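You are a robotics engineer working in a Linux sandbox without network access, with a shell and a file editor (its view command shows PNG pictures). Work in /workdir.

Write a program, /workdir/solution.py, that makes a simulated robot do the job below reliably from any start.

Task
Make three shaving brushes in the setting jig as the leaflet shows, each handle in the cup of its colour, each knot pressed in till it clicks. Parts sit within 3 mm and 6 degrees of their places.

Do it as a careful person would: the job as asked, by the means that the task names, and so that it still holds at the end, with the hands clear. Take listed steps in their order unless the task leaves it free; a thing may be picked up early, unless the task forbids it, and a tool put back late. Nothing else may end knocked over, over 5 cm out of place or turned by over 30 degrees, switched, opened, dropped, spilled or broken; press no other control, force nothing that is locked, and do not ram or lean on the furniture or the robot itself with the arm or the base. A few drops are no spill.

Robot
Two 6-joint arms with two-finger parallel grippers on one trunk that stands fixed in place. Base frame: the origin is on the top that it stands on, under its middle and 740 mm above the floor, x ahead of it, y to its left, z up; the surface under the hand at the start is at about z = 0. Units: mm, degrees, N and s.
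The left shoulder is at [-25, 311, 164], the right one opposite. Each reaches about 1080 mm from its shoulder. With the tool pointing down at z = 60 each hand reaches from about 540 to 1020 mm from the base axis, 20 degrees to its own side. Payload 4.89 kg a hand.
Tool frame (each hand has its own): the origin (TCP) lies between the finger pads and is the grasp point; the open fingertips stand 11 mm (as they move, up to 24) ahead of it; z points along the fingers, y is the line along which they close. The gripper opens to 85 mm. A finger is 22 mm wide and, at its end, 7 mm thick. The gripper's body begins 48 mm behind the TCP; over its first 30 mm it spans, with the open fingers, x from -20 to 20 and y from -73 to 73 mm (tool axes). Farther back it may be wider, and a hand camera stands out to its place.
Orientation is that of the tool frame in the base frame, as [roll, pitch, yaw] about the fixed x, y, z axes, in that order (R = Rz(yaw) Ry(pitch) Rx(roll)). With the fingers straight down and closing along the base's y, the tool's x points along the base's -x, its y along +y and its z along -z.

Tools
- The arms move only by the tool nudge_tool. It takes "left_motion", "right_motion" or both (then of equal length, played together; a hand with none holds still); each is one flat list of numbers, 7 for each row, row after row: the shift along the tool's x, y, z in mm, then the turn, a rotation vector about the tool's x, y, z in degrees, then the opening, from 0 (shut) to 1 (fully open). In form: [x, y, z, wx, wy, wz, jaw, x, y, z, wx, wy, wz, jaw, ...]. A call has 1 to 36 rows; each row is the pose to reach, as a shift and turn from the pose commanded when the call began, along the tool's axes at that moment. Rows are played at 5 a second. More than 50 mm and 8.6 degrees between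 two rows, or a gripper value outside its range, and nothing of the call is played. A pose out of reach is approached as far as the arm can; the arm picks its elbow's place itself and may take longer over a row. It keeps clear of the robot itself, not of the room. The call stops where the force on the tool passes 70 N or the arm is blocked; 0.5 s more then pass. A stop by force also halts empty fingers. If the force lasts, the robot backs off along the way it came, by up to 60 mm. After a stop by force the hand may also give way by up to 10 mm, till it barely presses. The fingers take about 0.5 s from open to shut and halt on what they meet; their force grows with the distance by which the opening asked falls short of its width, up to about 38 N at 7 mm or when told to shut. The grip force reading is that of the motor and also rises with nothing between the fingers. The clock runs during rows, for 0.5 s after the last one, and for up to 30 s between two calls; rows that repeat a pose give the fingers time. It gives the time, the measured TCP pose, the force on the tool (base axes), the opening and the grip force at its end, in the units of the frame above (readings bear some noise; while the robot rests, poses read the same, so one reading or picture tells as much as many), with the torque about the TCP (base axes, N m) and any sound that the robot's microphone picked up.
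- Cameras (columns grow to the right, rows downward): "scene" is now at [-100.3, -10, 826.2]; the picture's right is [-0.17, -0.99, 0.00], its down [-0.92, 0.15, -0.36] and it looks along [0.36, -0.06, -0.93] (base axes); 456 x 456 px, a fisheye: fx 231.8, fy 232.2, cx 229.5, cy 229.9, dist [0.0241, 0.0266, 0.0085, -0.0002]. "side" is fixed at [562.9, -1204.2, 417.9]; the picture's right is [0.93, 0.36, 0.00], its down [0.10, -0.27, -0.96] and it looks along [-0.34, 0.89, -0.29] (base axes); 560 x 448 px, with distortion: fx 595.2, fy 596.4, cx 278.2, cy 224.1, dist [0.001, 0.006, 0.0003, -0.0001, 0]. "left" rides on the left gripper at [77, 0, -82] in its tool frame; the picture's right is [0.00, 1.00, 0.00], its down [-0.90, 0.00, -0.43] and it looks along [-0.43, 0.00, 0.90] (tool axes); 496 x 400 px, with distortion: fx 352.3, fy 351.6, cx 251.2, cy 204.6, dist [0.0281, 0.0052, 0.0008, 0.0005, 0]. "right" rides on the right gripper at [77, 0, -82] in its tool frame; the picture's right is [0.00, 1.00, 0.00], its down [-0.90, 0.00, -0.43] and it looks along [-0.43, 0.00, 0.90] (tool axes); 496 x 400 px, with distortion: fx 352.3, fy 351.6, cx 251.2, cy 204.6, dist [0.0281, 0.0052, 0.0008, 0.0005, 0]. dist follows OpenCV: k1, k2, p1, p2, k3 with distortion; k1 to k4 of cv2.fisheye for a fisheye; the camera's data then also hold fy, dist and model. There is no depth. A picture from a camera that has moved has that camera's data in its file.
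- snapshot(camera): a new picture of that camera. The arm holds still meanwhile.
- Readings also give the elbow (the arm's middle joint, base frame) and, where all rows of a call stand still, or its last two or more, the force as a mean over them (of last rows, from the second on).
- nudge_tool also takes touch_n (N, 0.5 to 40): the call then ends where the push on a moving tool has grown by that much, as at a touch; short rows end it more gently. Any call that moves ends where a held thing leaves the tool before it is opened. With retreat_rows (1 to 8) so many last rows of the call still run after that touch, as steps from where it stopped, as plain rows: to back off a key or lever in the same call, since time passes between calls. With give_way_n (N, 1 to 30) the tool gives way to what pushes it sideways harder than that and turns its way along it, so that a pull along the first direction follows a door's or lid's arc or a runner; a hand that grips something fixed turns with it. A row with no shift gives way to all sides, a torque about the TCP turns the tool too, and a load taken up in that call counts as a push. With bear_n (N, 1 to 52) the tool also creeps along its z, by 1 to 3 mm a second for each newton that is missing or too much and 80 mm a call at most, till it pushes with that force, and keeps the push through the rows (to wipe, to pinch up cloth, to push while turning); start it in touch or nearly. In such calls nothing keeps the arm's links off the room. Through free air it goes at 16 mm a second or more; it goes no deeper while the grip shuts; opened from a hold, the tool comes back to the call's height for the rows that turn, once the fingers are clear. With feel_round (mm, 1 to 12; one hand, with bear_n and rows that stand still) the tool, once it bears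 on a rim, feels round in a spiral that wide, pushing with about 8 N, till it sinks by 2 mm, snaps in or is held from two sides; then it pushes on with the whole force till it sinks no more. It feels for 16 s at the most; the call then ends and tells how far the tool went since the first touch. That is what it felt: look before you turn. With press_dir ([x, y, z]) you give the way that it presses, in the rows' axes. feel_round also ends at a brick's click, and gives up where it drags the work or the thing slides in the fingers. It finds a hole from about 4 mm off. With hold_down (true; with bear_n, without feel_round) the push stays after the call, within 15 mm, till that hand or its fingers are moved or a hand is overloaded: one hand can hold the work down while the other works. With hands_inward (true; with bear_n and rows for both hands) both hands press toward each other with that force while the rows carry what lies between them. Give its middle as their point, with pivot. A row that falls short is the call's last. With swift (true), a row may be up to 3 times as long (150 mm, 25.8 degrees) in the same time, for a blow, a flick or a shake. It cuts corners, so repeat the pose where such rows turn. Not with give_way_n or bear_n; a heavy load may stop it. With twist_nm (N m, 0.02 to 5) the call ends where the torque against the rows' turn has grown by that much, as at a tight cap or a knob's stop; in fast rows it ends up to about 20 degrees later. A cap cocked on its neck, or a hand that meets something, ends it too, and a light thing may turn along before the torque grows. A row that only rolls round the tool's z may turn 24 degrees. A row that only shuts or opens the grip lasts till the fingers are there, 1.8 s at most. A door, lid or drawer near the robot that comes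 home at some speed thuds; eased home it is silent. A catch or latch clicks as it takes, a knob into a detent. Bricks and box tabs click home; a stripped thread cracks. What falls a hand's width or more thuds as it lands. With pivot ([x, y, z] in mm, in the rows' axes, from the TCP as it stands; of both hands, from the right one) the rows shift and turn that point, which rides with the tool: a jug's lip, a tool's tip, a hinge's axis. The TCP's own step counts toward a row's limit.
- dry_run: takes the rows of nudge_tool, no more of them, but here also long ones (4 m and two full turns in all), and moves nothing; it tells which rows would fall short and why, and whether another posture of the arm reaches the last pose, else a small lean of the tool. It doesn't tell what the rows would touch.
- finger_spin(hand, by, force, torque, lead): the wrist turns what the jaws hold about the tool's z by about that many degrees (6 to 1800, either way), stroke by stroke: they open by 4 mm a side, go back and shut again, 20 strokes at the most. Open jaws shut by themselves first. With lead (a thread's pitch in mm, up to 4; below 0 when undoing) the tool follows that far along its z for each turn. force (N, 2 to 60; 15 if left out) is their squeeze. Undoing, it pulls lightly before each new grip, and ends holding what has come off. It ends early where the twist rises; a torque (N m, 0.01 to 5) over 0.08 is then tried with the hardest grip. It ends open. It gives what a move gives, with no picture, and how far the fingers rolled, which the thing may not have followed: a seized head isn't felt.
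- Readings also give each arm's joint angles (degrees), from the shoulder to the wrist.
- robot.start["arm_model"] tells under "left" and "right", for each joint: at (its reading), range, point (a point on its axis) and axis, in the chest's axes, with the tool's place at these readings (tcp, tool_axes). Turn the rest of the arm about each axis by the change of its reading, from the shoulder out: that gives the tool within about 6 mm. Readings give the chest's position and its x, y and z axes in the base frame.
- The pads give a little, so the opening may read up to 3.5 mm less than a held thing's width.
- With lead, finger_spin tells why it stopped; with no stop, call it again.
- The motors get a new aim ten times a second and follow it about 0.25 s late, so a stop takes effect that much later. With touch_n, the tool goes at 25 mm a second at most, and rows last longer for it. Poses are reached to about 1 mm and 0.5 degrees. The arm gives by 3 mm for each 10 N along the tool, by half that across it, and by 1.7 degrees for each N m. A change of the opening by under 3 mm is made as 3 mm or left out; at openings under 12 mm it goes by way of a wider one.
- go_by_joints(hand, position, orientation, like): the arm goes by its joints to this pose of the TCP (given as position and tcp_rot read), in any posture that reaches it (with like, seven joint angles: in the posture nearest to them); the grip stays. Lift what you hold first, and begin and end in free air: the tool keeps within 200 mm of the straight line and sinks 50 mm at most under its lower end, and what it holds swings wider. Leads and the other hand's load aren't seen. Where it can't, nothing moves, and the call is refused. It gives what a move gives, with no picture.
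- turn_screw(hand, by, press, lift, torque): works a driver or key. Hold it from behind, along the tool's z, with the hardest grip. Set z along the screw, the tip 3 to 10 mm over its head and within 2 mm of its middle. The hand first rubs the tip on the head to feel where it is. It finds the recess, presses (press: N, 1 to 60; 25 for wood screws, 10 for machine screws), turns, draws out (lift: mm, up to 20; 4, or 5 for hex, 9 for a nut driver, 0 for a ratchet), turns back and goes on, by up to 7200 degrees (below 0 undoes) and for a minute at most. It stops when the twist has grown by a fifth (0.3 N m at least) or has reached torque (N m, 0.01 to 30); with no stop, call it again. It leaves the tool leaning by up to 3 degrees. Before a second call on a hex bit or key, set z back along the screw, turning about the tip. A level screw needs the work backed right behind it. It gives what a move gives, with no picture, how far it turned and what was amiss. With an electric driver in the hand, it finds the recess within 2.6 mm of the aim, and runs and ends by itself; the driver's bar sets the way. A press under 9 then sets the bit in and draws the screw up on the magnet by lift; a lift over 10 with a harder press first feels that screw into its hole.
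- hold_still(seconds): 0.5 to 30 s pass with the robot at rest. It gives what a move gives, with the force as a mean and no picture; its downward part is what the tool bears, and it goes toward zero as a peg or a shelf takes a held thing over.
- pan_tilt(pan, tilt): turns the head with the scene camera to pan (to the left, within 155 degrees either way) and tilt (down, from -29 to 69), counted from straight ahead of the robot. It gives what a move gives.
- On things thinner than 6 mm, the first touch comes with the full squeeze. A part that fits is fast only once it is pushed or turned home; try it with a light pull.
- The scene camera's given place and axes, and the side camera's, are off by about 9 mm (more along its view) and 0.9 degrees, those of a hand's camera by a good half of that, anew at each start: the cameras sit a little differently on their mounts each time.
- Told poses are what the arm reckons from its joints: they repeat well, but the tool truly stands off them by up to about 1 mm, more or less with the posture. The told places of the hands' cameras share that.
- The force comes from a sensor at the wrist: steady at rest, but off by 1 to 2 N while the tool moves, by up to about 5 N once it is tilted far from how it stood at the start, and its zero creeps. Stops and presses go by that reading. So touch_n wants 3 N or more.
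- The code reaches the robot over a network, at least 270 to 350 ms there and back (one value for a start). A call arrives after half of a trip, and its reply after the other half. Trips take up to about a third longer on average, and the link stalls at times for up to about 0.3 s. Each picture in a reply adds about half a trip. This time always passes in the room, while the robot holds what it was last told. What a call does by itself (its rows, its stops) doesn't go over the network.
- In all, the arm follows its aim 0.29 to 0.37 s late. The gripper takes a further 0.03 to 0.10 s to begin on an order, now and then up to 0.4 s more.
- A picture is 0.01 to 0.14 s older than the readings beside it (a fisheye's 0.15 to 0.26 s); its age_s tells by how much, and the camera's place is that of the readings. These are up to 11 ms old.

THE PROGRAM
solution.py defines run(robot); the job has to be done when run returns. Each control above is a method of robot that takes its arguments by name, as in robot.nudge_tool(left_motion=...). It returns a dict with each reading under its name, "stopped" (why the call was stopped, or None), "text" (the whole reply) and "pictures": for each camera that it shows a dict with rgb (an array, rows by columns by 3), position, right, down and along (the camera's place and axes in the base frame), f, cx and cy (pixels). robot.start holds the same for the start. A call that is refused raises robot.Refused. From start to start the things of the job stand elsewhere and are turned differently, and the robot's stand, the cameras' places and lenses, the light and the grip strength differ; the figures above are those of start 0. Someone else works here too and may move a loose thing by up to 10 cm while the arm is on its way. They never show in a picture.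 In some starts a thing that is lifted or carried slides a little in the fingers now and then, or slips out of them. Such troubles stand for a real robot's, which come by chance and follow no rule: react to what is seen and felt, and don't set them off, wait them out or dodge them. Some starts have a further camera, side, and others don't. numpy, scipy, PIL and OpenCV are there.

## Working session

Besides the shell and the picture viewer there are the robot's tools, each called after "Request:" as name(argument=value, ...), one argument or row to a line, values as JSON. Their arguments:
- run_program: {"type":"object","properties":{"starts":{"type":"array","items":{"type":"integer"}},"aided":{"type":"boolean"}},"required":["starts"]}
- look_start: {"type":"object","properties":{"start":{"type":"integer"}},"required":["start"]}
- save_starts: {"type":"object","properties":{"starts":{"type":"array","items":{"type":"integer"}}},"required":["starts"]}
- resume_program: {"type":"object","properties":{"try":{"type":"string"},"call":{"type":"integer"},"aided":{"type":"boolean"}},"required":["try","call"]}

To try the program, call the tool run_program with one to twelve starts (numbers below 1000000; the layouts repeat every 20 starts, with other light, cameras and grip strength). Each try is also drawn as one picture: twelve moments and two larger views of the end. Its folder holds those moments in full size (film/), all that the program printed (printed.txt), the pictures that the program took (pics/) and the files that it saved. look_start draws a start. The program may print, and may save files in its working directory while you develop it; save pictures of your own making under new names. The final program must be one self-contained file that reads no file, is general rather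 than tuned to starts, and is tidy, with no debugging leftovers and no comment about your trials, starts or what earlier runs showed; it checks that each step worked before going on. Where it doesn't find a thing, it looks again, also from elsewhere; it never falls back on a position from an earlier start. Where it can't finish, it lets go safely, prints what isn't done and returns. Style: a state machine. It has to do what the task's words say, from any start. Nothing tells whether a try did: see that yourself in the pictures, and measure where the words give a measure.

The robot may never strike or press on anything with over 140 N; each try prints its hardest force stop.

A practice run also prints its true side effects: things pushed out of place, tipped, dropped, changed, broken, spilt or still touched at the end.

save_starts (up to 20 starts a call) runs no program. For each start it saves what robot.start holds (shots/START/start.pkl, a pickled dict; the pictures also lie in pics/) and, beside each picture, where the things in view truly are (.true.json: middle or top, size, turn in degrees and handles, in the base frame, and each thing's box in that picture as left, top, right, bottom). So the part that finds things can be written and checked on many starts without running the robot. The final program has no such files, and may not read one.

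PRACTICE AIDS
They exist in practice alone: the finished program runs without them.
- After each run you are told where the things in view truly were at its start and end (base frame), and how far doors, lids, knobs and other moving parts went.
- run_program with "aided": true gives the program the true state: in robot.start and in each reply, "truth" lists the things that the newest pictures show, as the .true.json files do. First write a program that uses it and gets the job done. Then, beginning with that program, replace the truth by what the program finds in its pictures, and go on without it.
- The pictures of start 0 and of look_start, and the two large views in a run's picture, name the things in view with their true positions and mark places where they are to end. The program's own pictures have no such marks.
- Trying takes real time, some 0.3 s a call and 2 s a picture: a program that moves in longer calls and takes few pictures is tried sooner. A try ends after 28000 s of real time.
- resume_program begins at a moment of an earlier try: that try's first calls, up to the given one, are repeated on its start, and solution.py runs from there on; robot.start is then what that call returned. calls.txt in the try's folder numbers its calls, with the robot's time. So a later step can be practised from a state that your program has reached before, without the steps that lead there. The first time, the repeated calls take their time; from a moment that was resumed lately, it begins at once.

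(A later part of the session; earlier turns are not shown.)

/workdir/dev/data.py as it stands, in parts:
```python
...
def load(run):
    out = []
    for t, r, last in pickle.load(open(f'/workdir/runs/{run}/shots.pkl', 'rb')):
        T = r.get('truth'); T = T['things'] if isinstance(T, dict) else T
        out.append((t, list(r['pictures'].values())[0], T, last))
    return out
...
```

Request:
run_program(
  starts=[7301,7322,7343,7364,7385,7406,7427,7448,7469,7490],
)

```text
start 7301: the program ran to its end; ended at 492 s after 300 calls; force stops 0; side effects: none; picture: runs/020_start7301/film.png
truly, at the start (base frame, mm): black handle middle [390.0, -180.0, 37.0], turned -90.0 degrees; brass collar middle [250.0, -105.0, 14.0], turned -90.0 degrees; red handle middle [250.0, -180.0, 37.0], turned -90.0 degrees; brass collar middle [320.0, -105.0, 14.0], turned -90.0 degrees; green handle middle [320.0, -180.0, 37.0], turned -90.0 degrees; brass collar middle [390.0, -105.0, 14.0], turned -90.0 degrees; white bristle knot middle [320.0, -595.0, 42.0], turned -90.0 degrees; brown bristle knot middle [390.0, -595.0, 42.0], turned -90.0 degrees; black bristle knot middle [250.0, -595.0, 42.0], turned -90.0 degrees; blue work t-shirt middle [107.0, -1003.0, 44.0], its own corners (two of the hem, then the upper outer ends) [[116.0, -1097.0, 3.0], [89.0, -993.0, 2.0], [236.0, -1084.0, 12.0], [48.0, -1072.0, 1.0]], the middle of its top edge [140.0, -893.0, 5.0], 12% lying open; leaflet middle [613.0, -387.0, 133.0], turned -89.0 degrees; setting jig middle [310.0, -380.0, 21.0], turned -90.0 degrees; shaving brush kit board middle [335.0, -380.0, 11.0], turned -90.0 degrees
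truly, at the end (base frame, mm): black handle middle [310.0, -300.0, 49.0], turned -91.0 degrees; brass collar middle [310.0, -460.0, 70.0], turned -90.0 degrees; red handle middle [311.0, -380.0, 49.0], turned -90.0 degrees; brass collar middle [310.0, -300.0, 70.0], turned -90.0 degrees; green handle middle [310.0, -460.0, 49.0], turned -89.0 degrees; brass collar middle [310.0, -380.0, 70.0], turned -89.0 degrees; white bristle knot middle [310.0, -300.0, 98.0], turned -90.0 degrees; brown bristle knot middle [311.0, -380.0, 98.0], turned -90.0 degrees; black bristle knot middle [310.0, -460.0, 98.0], turned -90.0 degrees; setting jig middle [310.0, -380.0, 21.0], turned -90.0 degrees; shaving brush kit board middle [335.0, -380.0, 11.0], turned -90.0 degrees; leaflet middle [613.0, -387.0, 133.0], turned -89.0 degrees

start 7322: the program ran to its end; ended at 481 s after 301 calls; force stops 0; side effects: none; picture: runs/020_start7322/film.png
truly, at the start (base frame, mm): black handle middle [390.0, -180.0, 37.0], turned -90.0 degrees; brass collar middle [250.0, -105.0, 14.0], turned -90.0 degrees; red handle middle [250.0, -180.0, 37.0], turned -90.0 degrees; brass collar middle [320.0, -105.0, 14.0], turned -90.0 degrees; green handle middle [320.0, -180.0, 37.0], turned -90.0 degrees; brass collar middle [390.0, -105.0, 14.0], turned -90.0 degrees; white bristle knot middle [320.0, -595.0, 42.0], turned -90.0 degrees; brown bristle knot middle [390.0, -595.0, 42.0], turned -90.0 degrees; black bristle knot middle [250.0, -595.0, 42.0], turned -90.0 degrees; leaflet middle [607.0, -386.0, 133.0], turned -89.0 degrees; shaving brush kit board middle [335.0, -380.0, 11.0], turned -90.0 degrees; setting jig middle [310.0, -380.0, 21.0], turned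 -90.0 degrees
truly, at the end (base frame, mm): black handle middle [310.0, -300.0, 49.0], turned -90.0 degrees; brass collar middle [309.0, -461.0, 70.0], turned -89.0 degrees; red handle middle [310.0, -380.0, 49.0], turned -90.0 degrees; brass collar middle [309.0, -380.0, 70.0], turned -90.0 degrees; green handle middle [309.0, -461.0, 49.0], turned -89.0 degrees; brass collar middle [309.0, -300.0, 70.0], turned -90.0 degrees; white bristle knot middle [310.0, -300.0, 98.0], turned -90.0 degrees; brown bristle knot middle [310.0, -380.0, 98.0], turned -90.0 degrees; black bristle knot middle [309.0, -461.0, 98.0], turned -91.0 degrees; setting jig middle [310.0, -380.0, 21.0], turned -90.0 degrees; shaving brush kit board middle [335.0, -380.0, 11.0], turned -90.0 degrees; leaflet middle [607.0, -386.0, 133.0], turned -89.0 degrees

start 7343: the program ran to its end; ended at 488 s after 299 calls; force stops 0; side effects: none; picture: runs/020_start7343/film.png
truly, at the start (base frame, mm): black handle middle [390.0, -180.0, 37.0], turned -90.0 degrees; brass collar middle [250.0, -105.0, 14.0], turned -90.0 degrees; red handle middle [250.0, -180.0, 37.0], turned -90.0 degrees; brass collar middle [320.0, -105.0, 14.0], turned -90.0 degrees; green handle middle [320.0, -180.0, 37.0], turned -90.0 degrees; brass collar middle [390.0, -105.0, 14.0], turned -90.0 degrees; white bristle knot middle [320.0, -595.0, 42.0], turned -90.0 degrees; brown bristle knot middle [390.0, -595.0, 42.0], turned -90.0 degrees; black bristle knot middle [250.0, -595.0, 42.0], turned -90.0 degrees; blue work t-shirt middle [107.0, -1003.0, 44.0], its own corners (two of the hem, then the upper outer ends) [[116.0, -1097.0, 3.0], [89.0, -993.0, 2.0], [236.0, -1084.0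, 12.0], [48.0, -1072.0, 1.0]], the middle of its top edge [140.0, -893.0, 5.0], 12% lying open
truly, at the end (base frame, mm): black handle middle [310.0, -299.0, 49.0], turned -89.0 degrees; brass collar middle [309.0, -379.0, 70.0], turned -89.0 degrees; red handle middle [309.0, -380.0, 49.0], turned -90.0 degrees; brass collar middle [309.0, -299.0, 70.0], turned -89.0 degrees; green handle middle [310.0, -460.0, 49.0], turned -90.0 degrees; brass collar middle [309.0, -460.0, 70.0], turned -89.0 degrees; white bristle knot middle [310.0, -299.0, 98.0], turned -90.0 degrees; brown bristle knot middle [309.0, -380.0, 98.0], turned -90.0 degrees; black bristle knot middle [310.0, -460.0, 98.0], turned -90.0 degrees; setting jig middle [310.0, -380.0, 21.0], turned -90.0 degrees; shaving brush kit board middle [335.0, -380.0, 11.0], turned -90.0 degrees; leaflet middle [616.0, -392.0, 133.0], turned -90.0 degrees

start 7364: the program ran to its end; ended at 490 s after 301 calls; force stops 0; side effects: none; picture: runs/020_start7364/film.png
truly, at the start (base frame, mm): black handle middle [390.0, -180.0, 37.0], turned -90.0 degrees; brass collar middle [250.0, -105.0, 14.0], turned -90.0 degrees; red handle middle [250.0, -180.0, 37.0], turned -90.0 degrees; brass collar middle [320.0, -105.0, 14.0], turned -90.0 degrees; green handle middle [320.0, -180.0, 37.0], turned -90.0 degrees; brass collar middle [390.0, -105.0, 14.0], turned -90.0 degrees; white bristle knot middle [320.0, -595.0, 42.0], turned -90.0 degrees; brown bristle knot middle [390.0, -595.0, 42.0], turned -90.0 degrees; black bristle knot middle [250.0, -595.0, 42.0], turned -90.0 degrees; leaflet middle [613.0, -359.0, 133.0], turned -89.0 degrees; blue work t-shirt middle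 [107.0, -1003.0, 44.0], its own corners (two of the hem, then the upper outer ends) [[116.0, -1097.0, 3.0], [89.0, -993.0, 2.0], [236.0, -1084.0, 12.0], [48.0, -1072.0, 1.0]], the middle of its top edge [140.0, -893.0, 5.0], 12% lying open
truly, at the end (base frame, mm): black handle middle [310.0, -301.0, 49.0], turned -90.0 degrees; brass collar middle [309.0, -460.0, 70.0], turned -89.0 degrees; red handle middle [309.0, -380.0, 49.0], turned -90.0 degrees; brass collar middle [309.0, -380.0, 70.0], turned -90.0 degrees; green handle middle [310.0, -460.0, 49.0], turned -89.0 degrees; brass collar middle [310.0, -301.0, 70.0], turned -90.0 degrees; white bristle knot middle [310.0, -301.0, 98.0], turned -90.0 degrees; brown bristle knot middle [309.0, -380.0, 98.0], turned -90.0 degrees; black bristle knot middle [310.0, -460.0, 98.0], turned -90.0 degrees; setting jig middle [310.0, -380.0, 21.0], turned -90.0 degrees; shaving brush kit board middle [335.0, -380.0, 11.0], turned -90.0 degrees; leaflet middle [613.0, -359.0, 133.0], turned -89.0 degrees

start 7385: the program ran to its end; ended at 522 s after 322 calls; force stops 0; side effects: none; picture: runs/020_start7385/film.png
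truly, at the start (base frame, mm): black handle middle [390.0, -180.0, 37.0], turned -90.0 degrees; brass collar middle [250.0, -105.0, 14.0], turned -90.0 degrees; red handle middle [250.0, -180.0, 37.0], turned -90.0 degrees; brass collar middle [320.0, -105.0, 14.0], turned -90.0 degrees; green handle middle [320.0, -180.0, 37.0], turned -90.0 degrees; brass collar middle [390.0, -105.0, 14.0], turned -90.0 degrees; white bristle knot middle [320.0, -595.0, 42.0], turned -90.0 degrees; brown bristle knot middle [390.0, -595.0, 42.0], turned -90.0 degrees; black bristle knot middle [250.0, -595.0, 42.0], turned -90.0 degrees; blue work t-shirt middle [107.0, -1003.0, 44.0], its own corners (two of the hem, then the upper outer ends) [[116.0, -1097.0, 3.0], [89.0, -993.0, 2.0], [236.0, -1084.0, 12.0], [48.0, -1072.0, 1.0]], the middle of its top edge [140.0, -893.0, 5.0], 12% lying open
truly, at the end (base frame, mm): black handle middle [310.0, -300.0, 49.0], turned -90.0 degrees; brass collar middle [310.0, -299.0, 70.0], turned -75.0 degrees; red handle middle [310.0, -380.0, 49.0], turned -90.0 degrees; brass collar middle [310.0, -380.0, 70.0], turned -90.0 degrees; green handle middle [310.0, -460.0, 49.0], turned -90.0 degrees; brass collar middle [309.0, -461.0, 70.0], turned -90.0 degrees; white bristle knot middle [310.0, -300.0, 98.0], turned -90.0 degrees; brown bristle knot middle [310.0, -380.0, 98.0], turned -91.0 degrees; black bristle knot middle [310.0, -460.0, 98.0], turned -90.0 degrees; setting jig middle [310.0, -380.0, 21.0], turned -90.0 degrees; shaving brush kit board middle [335.0, -380.0, 11.0], turned -90.0 degrees; leaflet middle [608.0, -422.0, 133.0], turned -88.0 degrees
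grasp: the collar is not between the fingers

start 7406: the program ran to its end; ended at 477 s after 302 calls; force stops 0; side effects: none; picture: runs/020_start7406/film.png
truly, at the start (base frame, mm): black handle middle [390.0, -180.0, 37.0], turned -90.0 degrees; brass collar middle [250.0, -105.0, 14.0], turned -90.0 degrees; red handle middle [250.0, -180.0, 37.0], turned -90.0 degrees; brass collar middle [320.0, -105.0, 14.0], turned -90.0 degrees; green handle middle [320.0, -180.0, 37.0], turned -90.0 degrees; brass collar middle [390.0, -105.0, 14.0], turned -90.0 degrees; white bristle knot middle [320.0, -595.0, 42.0], turned -90.0 degrees; brown bristle knot middle [390.0, -595.0, 42.0], turned -90.0 degrees; black bristle knot middle [250.0, -595.0, 42.0], turned -90.0 degrees; leaflet middle [612.0, -384.0, 133.0], turned -90.0 degrees; blue work t-shirt middle [107.0, -1003.0, 44.0], its own corners (two of the hem, then the upper outer ends) [[116.0, -1097.0, 3.0], [89.0, -993.0, 2.0], [236.0, -1084.0, 12.0], [48.0, -1072.0, 1.0]], the middle of its top edge [140.0, -893.0, 5.0], 12% lying open
truly, at the end (base frame, mm): black handle middle [311.0, -300.0, 49.0], turned -90.0 degrees; brass collar middle [311.0, -460.0, 70.0], turned -89.0 degrees; red handle middle [310.0, -380.0, 49.0], turned -90.0 degrees; brass collar middle [310.0, -380.0, 70.0], turned -90.0 degrees; green handle middle [311.0, -460.0, 49.0], turned -90.0 degrees; brass collar middle [311.0, -300.0, 70.0], turned -88.0 degrees; white bristle knot middle [311.0, -300.0, 98.0], turned -90.0 degrees; brown bristle knot middle [310.0, -380.0, 98.0], turned -90.0 degrees; black bristle knot middle [311.0, -460.0, 98.0], turned -90.0 degrees; setting jig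 middle [310.0, -380.0, 21.0], turned -90.0 degrees; shaving brush kit board middle [335.0, -380.0, 11.0], turned -90.0 degrees; leaflet middle [612.0, -384.0, 133.0], turned -90.0 degrees

start 7427: the program ran to its end; ended at 464 s after 300 calls; force stops 0; side effects: none; picture: runs/020_start7427/film.png
truly, at the start (base frame, mm): black handle middle [390.0, -180.0, 37.0], turned -90.0 degrees; brass collar middle [250.0, -105.0, 14.0], turned -90.0 degrees; red handle middle [250.0, -180.0, 37.0], turned -90.0 degrees; brass collar middle [320.0, -105.0, 14.0], turned -90.0 degrees; green handle middle [320.0, -180.0, 37.0], turned -90.0 degrees; brass collar middle [390.0, -105.0, 14.0], turned -90.0 degrees; white bristle knot middle [320.0, -595.0, 42.0], turned -90.0 degrees; brown bristle knot middle [390.0, -595.0, 42.0], turned -90.0 degrees; black bristle knot middle [250.0, -595.0, 42.0], turned -90.0 degrees; blue work t-shirt middle [107.0, -1003.0, 44.0], its own corners (two of the hem, then the upper outer ends) [[116.0, -1097.0, 3.0], [89.0, -993.0, 2.0], [236.0, -1084.0, 12.0], [48.0, -1072.0, 1.0]], the middle of its top edge [140.0, -893.0, 5.0], 12% lying open; leaflet middle [605.0, -364.0, 133.0], turned -91.0 degrees
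truly, at the end (base frame, mm): black handle middle [310.0, -300.0, 49.0], turned -90.0 degrees; brass collar middle [309.0, -460.0, 70.0], turned -90.0 degrees; red handle middle [310.0, -379.0, 49.0], turned -90.0 degrees; brass collar middle [310.0, -299.0, 70.0], turned -89.0 degrees; green handle middle [309.0, -460.0, 49.0], turned -90.0 degrees; brass collar middle [309.0, -379.0, 70.0], turned -90.0 degrees; white bristle knot middle [310.0, -300.0, 98.0], turned -90.0 degrees; brown bristle knot middle [310.0, -379.0, 98.0], turned -89.0 degrees; black bristle knot middle [309.0, -460.0, 98.0], turned -89.0 degrees; setting jig middle [310.0, -380.0, 21.0], turned -90.0 degrees; shaving brush kit board middle [335.0, -380.0, 11.0], turned -90.0 degrees; leaflet middle [605.0, -364.0, 133.0], turned -91.0 degrees

start 7448: the program ran to its end; ended at 471 s after 299 calls; force stops 0; side effects: none; picture: runs/020_start7448/film.png
truly, at the start (base frame, mm): black handle middle [390.0, -180.0, 37.0], turned -90.0 degrees; brass collar middle [250.0, -105.0, 14.0], turned -90.0 degrees; red handle middle [250.0, -180.0, 37.0], turned -90.0 degrees; brass collar middle [320.0, -105.0, 14.0], turned -90.0 degrees; green handle middle [320.0, -180.0, 37.0], turned -90.0 degrees; brass collar middle [390.0, -105.0, 14.0], turned -90.0 degrees; white bristle knot middle [320.0, -595.0, 42.0], turned -90.0 degrees; brown bristle knot middle [390.0, -595.0, 42.0], turned -90.0 degrees; black bristle knot middle [250.0, -595.0, 42.0], turned -90.0 degrees; blue work t-shirt middle [107.0, -1003.0, 44.0], its own corners (two of the hem, then the upper outer ends) [[116.0, -1097.0, 3.0], [89.0, -993.0, 2.0], [236.0, -1084.0, 12.0], [48.0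, -1072.0, 1.0]], the middle of its top edge [140.0, -893.0, 5.0], 12% lying open
truly, at the end (base frame, mm): black handle middle [310.0, -300.0, 49.0], turned -90.0 degrees; brass collar middle [310.0, -460.0, 70.0], turned -90.0 degrees; red handle middle [311.0, -380.0, 49.0], turned -90.0 degrees; brass collar middle [311.0, -380.0, 70.0], turned -90.0 degrees; green handle middle [310.0, -460.0, 49.0], turned -90.0 degrees; brass collar middle [310.0, -300.0, 70.0], turned -90.0 degrees; white bristle knot middle [310.0, -300.0, 98.0], turned -90.0 degrees; brown bristle knot middle [311.0, -380.0, 98.0], turned -90.0 degrees; black bristle knot middle [310.0, -460.0, 98.0], turned -90.0 degrees; setting jig middle [310.0, -380.0, 21.0], turned -90.0 degrees; shaving brush kit board middle [335.0, -380.0, 11.0], turned -90.0 degrees; leaflet middle [605.0, -382.0, 133.0], turned -89.0 degrees

start 7469: the program ran to its end; ended at 519 s after 323 calls; force stops 0; side effects: none; picture: runs/020_start7469/film.png
truly, at the start (base frame, mm): black handle middle [390.0, -180.0, 37.0], turned -90.0 degrees; brass collar middle [250.0, -105.0, 14.0], turned -90.0 degrees; red handle middle [250.0, -180.0, 37.0], turned -90.0 degrees; brass collar middle [320.0, -105.0, 14.0], turned -90.0 degrees; green handle middle [320.0, -180.0, 37.0], turned -90.0 degrees; brass collar middle [390.0, -105.0, 14.0], turned -90.0 degrees; white bristle knot middle [320.0, -595.0, 42.0], turned -90.0 degrees; brown bristle knot middle [390.0, -595.0, 42.0], turned -90.0 degrees; black bristle knot middle [250.0, -595.0, 42.0], turned -90.0 degrees; blue work t-shirt middle [107.0, -1003.0, 44.0], its own corners (two of the hem, then the upper outer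 ends) [[116.0, -1097.0, 3.0], [89.0, -993.0, 2.0], [236.0, -1084.0, 12.0], [48.0, -1072.0, 1.0]], the middle of its top edge [140.0, -893.0, 5.0], 12% lying open; leaflet middle [617.0, -376.0, 133.0], turned -90.0 degrees; setting jig middle [310.0, -380.0, 21.0], turned -90.0 degrees
truly, at the end (base frame, mm): black handle middle [310.0, -300.0, 49.0], turned -91.0 degrees; brass collar middle [309.0, -461.0, 70.0], turned -105.0 degrees; red handle middle [309.0, -380.0, 49.0], turned -91.0 degrees; brass collar middle [309.0, -381.0, 70.0], turned -90.0 degrees; green handle middle [309.0, -461.0, 49.0], turned -90.0 degrees; brass collar middle [309.0, -301.0, 70.0], turned -90.0 degrees; white bristle knot middle [310.0, -300.0, 98.0], turned -90.0 degrees; brown bristle knot middle [309.0, -380.0, 98.0], turned -90.0 degrees; black bristle knot middle [309.0, -461.0, 98.0], turned -90.0 degrees; setting jig middle [310.0, -380.0, 21.0], turned -90.0 degrees; shaving brush kit board middle [335.0, -380.0, 11.0], turned -90.0 degrees; leaflet middle [617.0, -376.0, 133.0], turned -90.0 degrees
grasp: the collar is not between the fingers

start 7490: the program ran to its end; ended at 506 s after 300 calls; force stops 0; side effects: none; picture: runs/020_start7490/film.png
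truly, at the start (base frame, mm): black handle middle [390.0, -180.0, 37.0], turned -90.0 degrees; brass collar middle [250.0, -105.0, 14.0], turned -90.0 degrees; red handle middle [250.0, -180.0, 37.0], turned -90.0 degrees; brass collar middle [320.0, -105.0, 14.0], turned -90.0 degrees; green handle middle [320.0, -180.0, 37.0], turned -90.0 degrees; brass collar middle [390.0, -105.0, 14.0], turned -90.0 degrees; white bristle knot middle [320.0, -595.0, 42.0], turned -90.0 degrees; brown bristle knot middle [390.0, -595.0, 42.0], turned -90.0 degrees; black bristle knot middle [250.0, -595.0, 42.0], turned -90.0 degrees; blue work t-shirt middle [107.0, -1003.0, 44.0], its own corners (two of the hem, then the upper outer ends) [[116.0, -1097.0, 3.0], [89.0, -993.0, 2.0], [236.0, -1084.0, 12.0], [48.0, -1072.0, 1.0]], the middle of its top edge [140.0, -893.0, 5.0], 12% lying open
truly, at the end (base frame, mm): black handle middle [309.0, -300.0, 49.0], turned -90.0 degrees; brass collar middle [309.0, -459.0, 70.0], turned -90.0 degrees; red handle middle [310.0, -380.0, 49.0], turned -90.0 degrees; brass collar middle [309.0, -379.0, 70.0], turned -90.0 degrees; green handle middle [309.0, -460.0, 49.0], turned -90.0 degrees; brass collar middle [309.0, -300.0, 70.0], turned -90.0 degrees; white bristle knot middle [309.0, -300.0, 98.0], turned -90.0 degrees; brown bristle knot middle [310.0, -380.0, 98.0], turned -90.0 degrees; black bristle knot middle [309.0, -460.0, 98.0], turned -90.0 degrees; setting jig middle [310.0, -380.0, 21.0], turned -90.0 degrees; shaving brush kit board middle [335.0, -380.0, 11.0], turned -90.0 degrees; leaflet middle [612.0, -390.0, 133.0], turned -89.0 degrees
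```

View /workdir/runs/020_start7469/film.png

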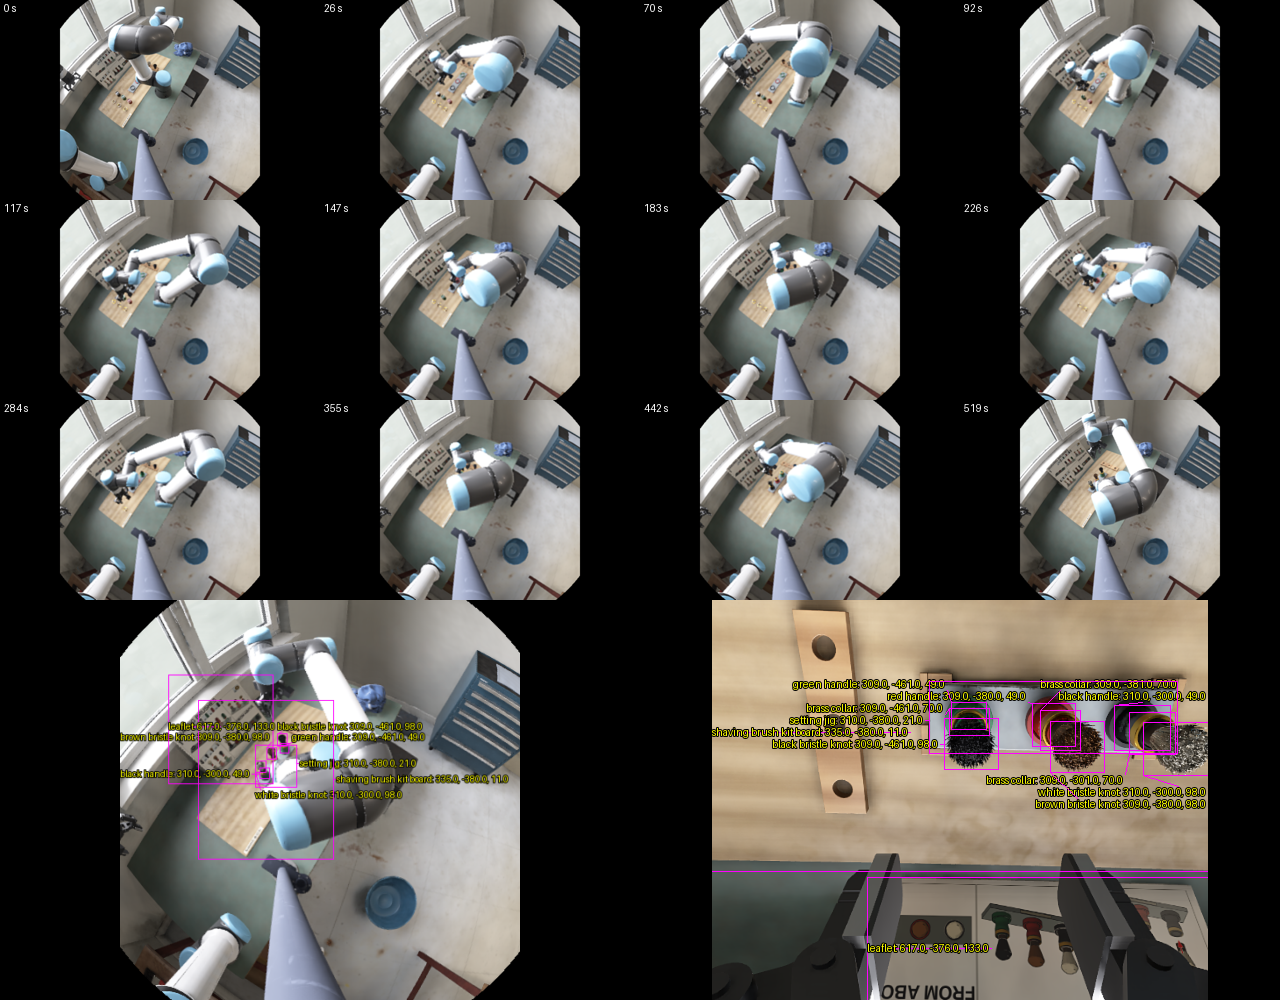

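Request:
run_program(
  starts=[81511,81532,81553,81574,81595,81616,81637,81658,81679,81700],
)

```text
start 81511: the program ran to its end; ended at 488 s after 299 calls; force stops 0; side effects: none; picture: runs/021_start81511/film.png
truly, at the start (base frame, mm): black handle middle [390.0, -180.0, 37.0], turned -90.0 degrees; brass collar middle [250.0, -105.0, 14.0], turned -90.0 degrees; red handle middle [250.0, -180.0, 37.0], turned -90.0 degrees; brass collar middle [320.0, -105.0, 14.0], turned -90.0 degrees; green handle middle [320.0, -180.0, 37.0], turned -90.0 degrees; brass collar middle [390.0, -105.0, 14.0], turned -90.0 degrees; white bristle knot middle [320.0, -595.0, 42.0], turned -90.0 degrees; brown bristle knot middle [390.0, -595.0, 42.0], turned -90.0 degrees; black bristle knot middle [250.0, -595.0, 42.0], turned -90.0 degrees; blue work t-shirt middle [107.0, -1003.0, 44.0], its own corners (two of the hem, then the upper outer ends) [[116.0, -1097.0, 3.0], [89.0, -993.0, 2.0], [236.0, -1084.0, 12.0], [48.0, -1072.0, 1.0]], the middle of its top edge [140.0, -893.0, 5.0], 12% lying open; leaflet middle [605.0, -347.0, 133.0], turned -91.0 degrees
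truly, at the end (base frame, mm): black handle middle [309.0, -300.0, 49.0], turned -89.0 degrees; brass collar middle [309.0, -460.0, 70.0], turned -90.0 degrees; red handle middle [310.0, -380.0, 49.0], turned -83.0 degrees; brass collar middle [309.0, -380.0, 70.0], turned -90.0 degrees; green handle middle [309.0, -460.0, 49.0], turned -90.0 degrees; brass collar middle [309.0, -301.0, 70.0], turned -87.0 degrees; white bristle knot middle [309.0, -300.0, 98.0], turned -90.0 degrees; brown bristle knot middle [310.0, -380.0, 98.0], turned -90.0 degrees; black bristle knot middle [309.0, -460.0, 98.0], turned -90.0 degrees; setting jig middle [310.0, -380.0, 21.0], turned -90.0 degrees; shaving brush kit board middle [335.0, -380.0, 11.0], turned -90.0 degrees; leaflet middle [605.0, -347.0, 133.0], turned -91.0 degrees

start 81532: the program ran to its end; ended at 527 s after 320 calls; force stops 0; side effects: none; picture: runs/021_start81532/film.png
truly, at the start (base frame, mm): black handle middle [390.0, -180.0, 37.0], turned -90.0 degrees; brass collar middle [250.0, -105.0, 14.0], turned -90.0 degrees; red handle middle [250.0, -180.0, 37.0], turned -90.0 degrees; brass collar middle [320.0, -105.0, 14.0], turned -90.0 degrees; green handle middle [320.0, -180.0, 37.0], turned -90.0 degrees; brass collar middle [390.0, -105.0, 14.0], turned -90.0 degrees; white bristle knot middle [320.0, -595.0, 42.0], turned -90.0 degrees; brown bristle knot middle [390.0, -595.0, 42.0], turned -90.0 degrees; black bristle knot middle [250.0, -595.0, 42.0], turned -90.0 degrees; leaflet middle [615.0, -395.0, 133.0], turned -90.0 degrees; setting jig middle [310.0, -380.0, 21.0], turned -90.0 degrees; shaving brush kit board middle [335.0, -380.0, 11.0],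 turned -90.0 degrees
truly, at the end (base frame, mm): black handle middle [309.0, -300.0, 49.0], turned -99.0 degrees; brass collar middle [309.0, -460.0, 70.0], turned -90.0 degrees; red handle middle [309.0, -380.0, 49.0], turned -90.0 degrees; brass collar middle [309.0, -380.0, 70.0], turned -89.0 degrees; green handle middle [309.0, -460.0, 49.0], turned -99.0 degrees; brass collar middle [309.0, -300.0, 70.0], turned -90.0 degrees; white bristle knot middle [309.0, -300.0, 98.0], turned -90.0 degrees; brown bristle knot middle [309.0, -380.0, 98.0], turned -90.0 degrees; black bristle knot middle [309.0, -460.0, 98.0], turned -87.0 degrees; setting jig middle [310.0, -380.0, 21.0], turned -90.0 degrees; shaving brush kit board middle [335.0, -380.0, 11.0], turned -90.0 degrees; leaflet middle [615.0, -395.0, 133.0], turned -90.0 degrees
grasp: the black handle is not between the fingers

start 81553: the program ran to its end; ended at 545 s after 353 calls; force stops 0; side effects: none; picture: runs/021_start81553/film.png
truly, at the start (base frame, mm): black handle middle [390.0, -180.0, 37.0], turned -90.0 degrees; brass collar middle [250.0, -105.0, 14.0], turned -90.0 degrees; red handle middle [250.0, -180.0, 37.0], turned -90.0 degrees; brass collar middle [320.0, -105.0, 14.0], turned -90.0 degrees; green handle middle [320.0, -180.0, 37.0], turned -90.0 degrees; brass collar middle [390.0, -105.0, 14.0], turned -90.0 degrees; white bristle knot middle [320.0, -595.0, 42.0], turned -90.0 degrees; brown bristle knot middle [390.0, -595.0, 42.0], turned -90.0 degrees; black bristle knot middle [250.0, -595.0, 42.0], turned -90.0 degrees; leaflet middle [612.0, -361.0, 133.0], turned -88.0 degrees; shaving brush kit board middle [335.0, -380.0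, 11.0], turned -90.0 degrees; setting jig middle [310.0, -380.0, 21.0], turned -90.0 degrees
truly, at the end (base frame, mm): black handle middle [310.0, -300.0, 49.0], turned -90.0 degrees; brass collar middle [310.0, -461.0, 70.0], turned -90.0 degrees; red handle middle [310.0, -381.0, 49.0], turned -171.0 degrees; brass collar middle [310.0, -381.0, 70.0], turned -90.0 degrees; green handle middle [310.0, -461.0, 49.0], turned -90.0 degrees; brass collar middle [310.0, -301.0, 70.0], turned -90.0 degrees; white bristle knot middle [310.0, -300.0, 98.0], turned -90.0 degrees; brown bristle knot middle [310.0, -381.0, 98.0], turned -90.0 degrees; black bristle knot middle [310.0, -461.0, 98.0], turned -90.0 degrees; setting jig middle [310.0, -380.0, 21.0], turned -90.0 degrees; shaving brush kit board middle [335.0, -380.0, 11.0], turned -90.0 degrees; leaflet middle [612.0, -361.0, 133.0], turned -88.0 degrees
insert: stopped in row 4 (right hand): the held thing left the tool; the commanded pose is now the measured one

start 81574: the program ran to its end; ended at 488 s after 300 calls; force stops 0; side effects: none; picture: runs/021_start81574/film.png
truly, at the start (base frame, mm): black handle middle [390.0, -180.0, 37.0], turned -90.0 degrees; brass collar middle [250.0, -105.0, 14.0], turned -90.0 degrees; red handle middle [250.0, -180.0, 37.0], turned -90.0 degrees; brass collar middle [320.0, -105.0, 14.0], turned -90.0 degrees; green handle middle [320.0, -180.0, 37.0], turned -90.0 degrees; brass collar middle [390.0, -105.0, 14.0], turned -90.0 degrees; white bristle knot middle [320.0, -595.0, 42.0], turned -90.0 degrees; brown bristle knot middle [390.0, -595.0, 42.0], turned -90.0 degrees; black bristle knot middle [250.0, -595.0,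 42.0], turned -90.0 degrees; blue work t-shirt middle [107.0, -1003.0, 44.0], its own corners (two of the hem, then the upper outer ends) [[116.0, -1097.0, 3.0], [89.0, -993.0, 2.0], [236.0, -1084.0, 12.0], [48.0, -1072.0, 1.0]], the middle of its top edge [140.0, -893.0, 5.0], 12% lying open
truly, at the end (base frame, mm): black handle middle [309.0, -300.0, 49.0], turned -90.0 degrees; brass collar middle [310.0, -460.0, 70.0], turned -90.0 degrees; red handle middle [309.0, -380.0, 49.0], turned -90.0 degrees; brass collar middle [309.0, -379.0, 70.0], turned -90.0 degrees; green handle middle [310.0, -460.0, 49.0], turned -90.0 degrees; brass collar middle [310.0, -300.0, 70.0], turned -90.0 degrees; white bristle knot middle [309.0, -300.0, 98.0], turned -90.0 degrees; brown bristle knot middle [309.0, -380.0, 98.0], turned -90.0 degrees; black bristle knot middle [310.0, -460.0, 98.0], turned -90.0 degrees; setting jig middle [310.0, -380.0, 21.0], turned -90.0 degrees; shaving brush kit board middle [335.0, -380.0, 11.0], turned -90.0 degrees; leaflet middle [610.0, -406.0, 133.0], turned -89.0 degrees

start 81595: the program ran to its end; ended at 520 s after 316 calls; force stops 0; side effects: none; picture: runs/021_start81595/film.png
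truly, at the start (base frame, mm): black handle middle [390.0, -180.0, 37.0], turned -90.0 degrees; brass collar middle [250.0, -105.0, 14.0], turned -90.0 degrees; red handle middle [250.0, -180.0, 37.0], turned -90.0 degrees; brass collar middle [320.0, -105.0, 14.0], turned -90.0 degrees; green handle middle [320.0, -180.0, 37.0], turned -90.0 degrees; brass collar middle [390.0, -105.0, 14.0], turned -90.0 degrees; white bristle knot middle [320.0, -595.0, 42.0], turned -90.0 degrees; brown bristle knot middle [390.0, -595.0, 42.0], turned -90.0 degrees; black bristle knot middle [250.0, -595.0, 42.0], turned -90.0 degrees; leaflet middle [608.0, -359.0, 133.0], turned -88.0 degrees; blue work t-shirt middle [107.0, -1003.0, 44.0], its own corners (two of the hem, then the upper outer ends) [[116.0, -1097.0, 3.0], [89.0, -993.0, 2.0], [236.0, -1084.0, 12.0], [48.0, -1072.0, 1.0]], the middle of its top edge [140.0, -893.0, 5.0], 12% lying open
truly, at the end (base frame, mm): black handle middle [310.0, -300.0, 49.0], turned -90.0 degrees; brass collar middle [310.0, -460.0, 70.0], turned -90.0 degrees; red handle middle [310.0, -380.0, 49.0], turned -90.0 degrees; brass collar middle [310.0, -300.0, 70.0], turned -90.0 degrees; green handle middle [310.0, -460.0, 49.0], turned -87.0 degrees; brass collar middle [311.0, -380.0, 70.0], turned -90.0 degrees; white bristle knot middle [310.0, -300.0, 98.0], turned -90.0 degrees; brown bristle knot middle [310.0, -380.0, 98.0], turned -90.0 degrees; black bristle knot middle [310.0, -460.0, 98.0], turned -90.0 degrees; setting jig middle [310.0, -380.0, 21.0], turned -90.0 degrees; shaving brush kit board middle [335.0, -380.0, 11.0], turned -90.0 degrees; leaflet middle [608.0, -359.0, 133.0], turned -88.0 degrees
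approach: the green handle is no longer where it was seen

start 81616: the program ran to its end; ended at 545 s after 325 calls; force stops 0; side effects: none; picture: runs/021_start81616/film.png
truly, at the start (base frame, mm): black handle middle [390.0, -180.0, 37.0], turned -90.0 degrees; brass collar middle [250.0, -105.0, 14.0], turned -90.0 degrees; red handle middle [250.0, -180.0, 37.0], turned -90.0 degrees; brass collar middle [320.0, -105.0, 14.0], turned -90.0 degrees; green handle middle [320.0, -180.0, 37.0], turned -90.0 degrees; brass collar middle [390.0, -105.0, 14.0], turned -90.0 degrees; white bristle knot middle [320.0, -595.0, 42.0], turned -90.0 degrees; brown bristle knot middle [390.0, -595.0, 42.0], turned -90.0 degrees; black bristle knot middle [250.0, -595.0, 42.0], turned -90.0 degrees; blue work t-shirt middle [107.0, -1003.0, 44.0], its own corners (two of the hem, then the upper outer ends) [[116.0, -1097.0, 3.0], [89.0, -993.0, 2.0], [236.0, -1084.0, 12.0], [48.0, -1072.0, 1.0]], the middle of its top edge [140.0, -893.0, 5.0], 12% lying open; setting jig middle [310.0, -380.0, 21.0], turned -90.0 degrees; shaving brush kit board middle [335.0, -380.0, 11.0], turned -90.0 degrees
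truly, at the end (base frame, mm): black handle middle [311.0, -300.0, 49.0], turned -90.0 degrees; brass collar middle [309.0, -460.0, 70.0], turned -88.0 degrees; red handle middle [310.0, -380.0, 49.0], turned -103.0 degrees; brass collar middle [309.0, -380.0, 70.0], turned -90.0 degrees; green handle middle [309.0, -460.0, 49.0], turned -90.0 degrees; brass collar middle [310.0, -300.0, 70.0], turned -90.0 degrees; white bristle knot middle [311.0, -300.0, 98.0], turned -90.0 degrees; brown bristle knot middle [310.0, -380.0, 98.0], turned -90.0 degrees; black bristle knot middle [309.0, -460.0, 98.0], turned -100.0 degrees; setting jig middle [310.0, -380.0, 21.0], turned -90.0 degrees; shaving brush kit board middle [335.0, -380.0, 11.0], turned -90.0 degrees; leaflet middle [613.0, -401.0, 133.0], turned -89.0 degrees
grasp: the red handle is not between the fingers

start 81637: the program ran to its end; ended at 534 s after 317 calls; force stops 0; side effects: none; picture: runs/021_start81637/film.png
truly, at the start (base frame, mm): black handle middle [390.0, -180.0, 37.0], turned -90.0 degrees; brass collar middle [250.0, -105.0, 14.0], turned -90.0 degrees; red handle middle [250.0, -180.0, 37.0], turned -90.0 degrees; brass collar middle [320.0, -105.0, 14.0], turned -90.0 degrees; green handle middle [320.0, -180.0, 37.0], turned -90.0 degrees; brass collar middle [390.0, -105.0, 14.0], turned -90.0 degrees; white bristle knot middle [320.0, -595.0, 42.0], turned -90.0 degrees; brown bristle knot middle [390.0, -595.0, 42.0], turned -90.0 degrees; black bristle knot middle [250.0, -595.0, 42.0], turned -90.0 degrees; blue work t-shirt middle [107.0, -1003.0, 44.0], its own corners (two of the hem, then the upper outer ends) [[116.0, -1097.0,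 3.0], [89.0, -993.0, 2.0], [236.0, -1084.0, 12.0], [48.0, -1072.0, 1.0]], the middle of its top edge [140.0, -893.0, 5.0], 12% lying open; leaflet middle [600.0, -380.0, 133.0], turned -90.0 degrees
truly, at the end (base frame, mm): black handle middle [310.0, -300.0, 49.0], turned -91.0 degrees; brass collar middle [309.0, -460.0, 70.0], turned -90.0 degrees; red handle middle [309.0, -381.0, 49.0], turned -90.0 degrees; brass collar middle [309.0, -381.0, 70.0], turned -90.0 degrees; green handle middle [310.0, -460.0, 49.0], turned -90.0 degrees; brass collar middle [310.0, -301.0, 70.0], turned -89.0 degrees; white bristle knot middle [310.0, -300.0, 98.0], turned -90.0 degrees; brown bristle knot middle [309.0, -381.0, 98.0], turned -90.0 degrees; black bristle knot middle [310.0, -460.0, 98.0], turned -90.0 degrees; setting jig middle [310.0, -380.0, 21.0], turned -90.0 degrees; shaving brush kit board middle [335.0, -380.0, 11.0], turned -90.0 degrees; leaflet middle [600.0, -380.0, 133.0], turned -90.0 degrees
approach: the black handle is no longer where it was seen

start 81658: the program ran to its end; ended at 492 s after 300 calls; force stops 0; side effects: none; picture: runs/021_start81658/film.png
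truly, at the start (base frame, mm): black handle middle [390.0, -180.0, 37.0], turned -90.0 degrees; brass collar middle [250.0, -105.0, 14.0], turned -90.0 degrees; red handle middle [250.0, -180.0, 37.0], turned -90.0 degrees; brass collar middle [320.0, -105.0, 14.0], turned -90.0 degrees; green handle middle [320.0, -180.0, 37.0], turned -90.0 degrees; brass collar middle [390.0, -105.0, 14.0], turned -90.0 degrees; white bristle knot middle [320.0, -595.0, 42.0], turned -90.0 degrees; brown bristle knot middle [390.0, -595.0, 42.0], turned -90.0 degrees; black bristle knot middle [250.0, -595.0, 42.0], turned -90.0 degrees; leaflet middle [600.0, -380.0, 133.0], turned -90.0 degrees; blue work t-shirt middle [107.0, -1003.0, 44.0], its own corners (two of the hem, then the upper outer ends) [[116.0, -1097.0, 3.0], [89.0, -993.0, 2.0], [236.0, -1084.0, 12.0], [48.0, -1072.0, 1.0]], the middle of its top edge [140.0, -893.0, 5.0], 12% lying open; setting jig middle [310.0, -380.0, 21.0], turned -90.0 degrees; shaving brush kit board middle [335.0, -380.0, 11.0], turned -90.0 degrees
truly, at the end (base frame, mm): black handle middle [310.0, -299.0, 49.0], turned -90.0 degrees; brass collar middle [311.0, -460.0, 70.0], turned -89.0 degrees; red handle middle [311.0, -380.0, 49.0], turned -90.0 degrees; brass collar middle [311.0, -380.0, 70.0], turned -89.0 degrees; green handle middle [311.0, -460.0, 49.0], turned -90.0 degrees; brass collar middle [310.0, -299.0, 70.0], turned -90.0 degrees; white bristle knot middle [310.0, -299.0, 98.0], turned -90.0 degrees; brown bristle knot middle [311.0, -380.0, 98.0], turned -90.0 degrees; black bristle knot middle [311.0, -460.0, 98.0], turned -90.0 degrees; setting jig middle [310.0, -380.0, 21.0], turned -90.0 degrees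; shaving brush kit board middle [335.0, -380.0, 11.0], turned -90.0 degrees; leaflet middle [600.0, -380.0, 133.0], turned -90.0 degrees

start 81679: the program ran to its end; ended at 477 s after 302 calls; force stops 0; side effects: none; picture: runs/021_start81679/film.png
truly, at the start (base frame, mm): black handle middle [390.0, -180.0, 37.0], turned -90.0 degrees; brass collar middle [250.0, -105.0, 14.0], turned -90.0 degrees; red handle middle [250.0, -180.0, 37.0], turned -90.0 degrees; brass collar middle [320.0, -105.0, 14.0], turned -90.0 degrees; green handle middle [320.0, -180.0, 37.0], turned -90.0 degrees; brass collar middle [390.0, -105.0, 14.0], turned -90.0 degrees; white bristle knot middle [320.0, -595.0, 42.0], turned -90.0 degrees; brown bristle knot middle [390.0, -595.0, 42.0], turned -90.0 degrees; black bristle knot middle [250.0, -595.0, 42.0], turned -90.0 degrees; blue work t-shirt middle [107.0, -1003.0, 44.0], its own corners (two of the hem, then the upper outer ends) [[116.0, -1097.0, 3.0], [89.0, -993.0, 2.0], [236.0, -1084.0, 12.0], [48.0, -1072.0, 1.0]], the middle of its top edge [140.0, -893.0, 5.0], 12% lying open; leaflet middle [600.0, -380.0, 133.0], turned -90.0 degrees
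truly, at the end (base frame, mm): black handle middle [310.0, -299.0, 49.0], turned -90.0 degrees; brass collar middle [309.0, -461.0, 70.0], turned -90.0 degrees; red handle middle [309.0, -380.0, 49.0], turned -91.0 degrees; brass collar middle [309.0, -380.0, 70.0], turned -90.0 degrees; green handle middle [310.0, -461.0, 49.0], turned -90.0 degrees; brass collar middle [309.0, -299.0, 70.0], turned -90.0 degrees; white bristle knot middle [310.0, -299.0, 98.0], turned -91.0 degrees; brown bristle knot middle [309.0, -380.0, 98.0], turned -90.0 degrees; black bristle knot middle [310.0, -461.0, 98.0], turned -90.0 degrees; setting jig middle [310.0, -380.0, 21.0], turned -90.0 degrees; shaving brush kit board middle [335.0, -380.0, 11.0], turned -90.0 degrees; leaflet middle [600.0, -380.0, 133.0], turned -90.0 degrees

start 81700: the program ran to its end; ended at 465 s after 301 calls; force stops 0; side effects: none; picture: runs/021_start81700/film.png
truly, at the start (base frame, mm): black handle middle [390.0, -180.0, 37.0], turned -90.0 degrees; brass collar middle [250.0, -105.0, 14.0], turned -90.0 degrees; red handle middle [250.0, -180.0, 37.0], turned -90.0 degrees; brass collar middle [320.0, -105.0, 14.0], turned -90.0 degrees; green handle middle [320.0, -180.0, 37.0], turned -90.0 degrees; brass collar middle [390.0, -105.0, 14.0], turned -90.0 degrees; white bristle knot middle [320.0, -595.0, 42.0], turned -90.0 degrees; brown bristle knot middle [390.0, -595.0, 42.0], turned -90.0 degrees; black bristle knot middle [250.0, -595.0, 42.0], turned -90.0 degrees; setting jig middle [310.0, -380.0, 21.0], turned -90.0 degrees; shaving brush kit board middle [335.0, -380.0, 11.0], turned -90.0 degrees; leaflet middle [610.0, -345.0, 133.0],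 turned -91.0 degrees
truly, at the end (base frame, mm): black handle middle [309.0, -300.0, 49.0], turned -90.0 degrees; brass collar middle [309.0, -460.0, 70.0], turned -90.0 degrees; red handle middle [309.0, -380.0, 49.0], turned -90.0 degrees; brass collar middle [309.0, -300.0, 70.0], turned -90.0 degrees; green handle middle [309.0, -460.0, 49.0], turned -90.0 degrees; brass collar middle [309.0, -380.0, 70.0], turned -90.0 degrees; white bristle knot middle [309.0, -300.0, 98.0], turned -90.0 degrees; brown bristle knot middle [309.0, -380.0, 98.0], turned -90.0 degrees; black bristle knot middle [309.0, -460.0, 98.0], turned -90.0 degrees; setting jig middle [310.0, -380.0, 21.0], turned -90.0 degrees; shaving brush kit board middle [335.0, -380.0, 11.0], turned -90.0 degrees; leaflet middle [610.0, -345.0, 133.0], turned -91.0 degrees
```

```bash
cd /workdir/runs && ls 021_start81553 021_start81553/film | head -40; ls 021_start81553/pics | head -8; ls 021_start81553/pics | wc -l; grep -n -i "left the tool\|stopped" 021_start81553/calls.txt | head -20 | cut -c1-200; sed -n 1,5p 021_start81553/calls.txt | cut -c1-200
```

```text
021_start81553:
calls.txt
film
film.png
pics
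printed.txt
solution.py

021_start81553/film:
00_0s.png
01_26s.png
02_76s.png
03_98s.png
04_124s.png
05_164s.png
06_194s.png
07_244s.png
08_302s.png
09_374s.png
10_461s.png
11_545s.png
000_left.json
000_left.png
000_right.json
000_right.png
000_scene.json
000_scene.png
000_side.json
000_side.png
138
1 1.2 s nudge_tool
2 2.7 s nudge_tool
3 4.9 s nudge_tool
4 6.6 s nudge_tool
5 6.9 s snapshot
```

```bash
cd /workdir/runs && ls 021_start81553/pics | tail -n +9 | head -60 | tr '\n' ' '; cat 021_start81553/pics/0*_right.json | tail -c 500; echo; cat > ../dev/pm.py <<'E'
import sys,glob,cv2,numpy as np,json
# pm.py RUN: index, camera position and look direction of each picture
for f in sorted(glob.glob(f'/workdir/runs/{sys.argv[1]}/pics/*_right.json')):
    j=json.load(open(f)); print(f[-14:-11],np.round(j['position']).astype(int).tolist(),round(j['along'][2],2),end=' | ')
E
python ../dev/pm.py 021_start81553
```

```text
006_right.json 006_right.png 008_right.json 008_right.png 011_right.json 011_right.png 013_right.json 013_right.png 016_right.json 016_right.png 018_right.json 018_right.png 020_right.json 020_right.png 023_right.json 023_right.png 025_right.json 025_right.png 029_right.json 029_right.png 032_right.json 032_right.png 037_right.json 037_right.png 041_right.json 041_right.png 048_right.json 048_right.png 056_right.json 056_right.png 068_right.json 068_right.png 073_right.json 073_right.png 076_right.json 076_right.png 084_right.json 084_right.png 091_right.json 091_right.png 101_right.json 101_right.png 104_right.json 104_right.png 109_right.json 109_right.png 112_right.json 112_right.png 119_right.json 119_right.png 135_right.json 135_right.png 138_right.json 138_right.png 145_right.json 145_right.png 151_right.json 151_right.png 162_right.json 162_right.png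 t": [0.0004, 1.0, -0.0005], "down": [0.901, -0.0002, 0.4338], "along": [0.4338, -0.0006, -0.901], "f": 352.3, "cx": 251.2, "cy": 204.6, "fy": 351.6, "dist": [0.0281, 0.0052, 0.0008, 0.0005, 0], "model": "radial", "age_s": 0.041}{"position": [285.4, -380.4, 170.2], "right": [-0.0014, 1.0, -0.0008], "down": [0.9027, 0.0017, 0.4304], "along": [0.4304, -0.0001, -0.9027], "f": 352.3, "cx": 251.2, "cy": 204.6, "fy": 351.6, "dist": [0.0281, 0.0052, 0.0008, 0.0005, 0], "model": "radial", "age_s": 0.044}
000 [342, -461, 333] -0.9 | 006 [311, -421, 358] -1.0 | 008 [308, -378, 281] -1.0 | 011 [284, -456, 202] -0.9 | 013 [244, -461, 259] -0.91 | 016 [284, -439, 194] -0.9 | 018 [218, -378, 185] -0.9 | 020 [284, -318, 193] -0.9 | 023 [244, -296, 258] -0.9 | 025 [283, -302, 203] -0.9 | 029 [312, -420, 357] -1.0 | 032 [312, -191, 356] -1.0 | 037 [314, -237, 226] -0.9 | 041 [314, -182, 200] -0.9 | 048 [314, -181, 134] -0.9 | 056 [286, -300, 171] -0.9 | 068 [234, -301, 232] -0.9 | 073 [173, -238, 232] -0.9 | 076 [173, -181, 208] -0.9 | 084 [174, -181, 133] -0.9 | 091 [285, -380, 170] -0.9 | 101 [311, -421, 357] -0.99 | 104 [311, -191, 357] -0.99 | 109 [321, -326, 233] -0.9 | 112 [321, -380, 208] -0.9 | 119 [403, -380, 144] -0.99 | 135 [338, -326, 232] -0.9 | 138 [338, -381, 208] -0.9 | 145 [339, -380, 133] -0.9 | 151 [285, -381, 170] -0.9 | 162 [233, -381, 233] -0.9 | 166 [244, -237, 232] -0.9 | 170 [244, -182, 208] -0.9 | 176 [244, -182, 133] -0.9 | 183 [286, -461, 170] -0.9 | 194 [234, -461, 232] -0.9 | 198 [312, -162, 225] -0.9 | 202 [314, -108, 201] -0.9 | 208 [313, -106, 115] -0.9 | 215 [285, -301, 194] -0.9 | 225 [234, -302, 232] -0.9 | 229 [243, -162, 226] -0.9 | 232 [243, -107, 200] -0.9 | 238 [244, -106, 115] -0.9 | 245 [285, -381, 194] -0.9 | 255 [233, -381, 232] -0.9 | 259 [173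, -162, 225] -0.9 | 262 [172, -107, 200] -0.9 | 269 [174, -106, 115] -0.9 | 275 [286, -460, 195] -0.9 | 285 [232, -462, 231] -0.9 | 290 [243, -541, 232] -0.9 | 293 [244, -595, 208] -0.9 | 299 [240, -595, 148] -0.9 | 306 [281, -301, 228] -0.9 | 322 [234, -302, 288] -0.9 | 326 [312, -542, 232] -0.9 | 329 [312, -596, 206] -0.9 | 336 [314, -595, 148] -0.9 | 342 [285, -382, 228] -0.9 | 358 [233, -380, 288] -0.9 | 362 [199, -558, 232] -0.9 | 365 [174, -596, 206] -0.9 | 372 [174, -596, 148] -0.9 | 378 [285, -461, 227] -0.9 | 394 [234, -461, 288] -0.9 | 
```

```bash
cd /workdir/runs && cat > ../dev/pm2.py <<'E'
import glob,cv2,numpy as np,json,os
rows=[]
def tile(run,f):
    im=cv2.resize(cv2.imread(f.replace('.json','.png')),(298,240)); cv2.putText(im,run[9:]+' '+f[-14:-11],(4,14),0,.45,(0,255,255),1); return im
for run in ['021_start81553','020_start7385','020_start7469','021_start81532','021_start81595','021_start81616','021_start81637']:
    F=sorted(glob.glob(f'/workdir/runs/{run}/pics/*_right.json')); Z=[json.load(open(f))['position'][2] for f in F]
    k=next(i for i in range(14,len(F)) if Z[i]>350)      # first picture of the second survey
    e=next(i for i in range(k,len(F)) if Z[i]<350)
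    first=[i for i in range(10,13)]
    pick=[k-2,k-1,e-1,e+1] if run!='021_start81553' else [k-1,k,e+1,e+2]
    print(run,[ (F[i][-14:-11],np.round(json.load(open(F[i]))['position']).astype(int).tolist()) for i in pick])
    rows.append(np.hstack([tile(run,F[i]) for i in [11]+pick]))
cv2.imwrite('/workdir/v/a.png',np.vstack(rows))
E
python ../dev/pm2.py
```

```text
021_start81553 [('091', [285, -380, 170]), ('101', [311, -421, 357]), ('112', [321, -380, 208]), ('119', [403, -380, 144])]
020_start7385 [('143', [243, -106, 202]), ('150', [243, -106, 116]), ('160', [312, -420, 358]), ('168', [173, -107, 202])]
020_start7469 [('208', [173, -108, 201]), ('214', [174, -108, 115]), ('224', [311, -420, 357]), ('232', [156, -157, 201])]
021_start81532 [('039', [313, -181, 201]), ('046', [313, -181, 134]), ('058', [311, -421, 358]), ('067', [317, -257, 201])]
021_start81595 [('107', [244, -235, 232]), ('110', [244, -181, 208]), ('121', [312, -419, 357]), ('129', [183, -146, 201])]
021_start81616 [('076', [173, -180, 208]), ('083', [174, -180, 134]), ('094', [312, -421, 357]), ('102', [142, -221, 208])]
021_start81637 [('038', [314, -236, 226]), ('042', [312, -182, 201]), ('054', [311, -419, 357]), ('063', [332, -269, 200])]
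```

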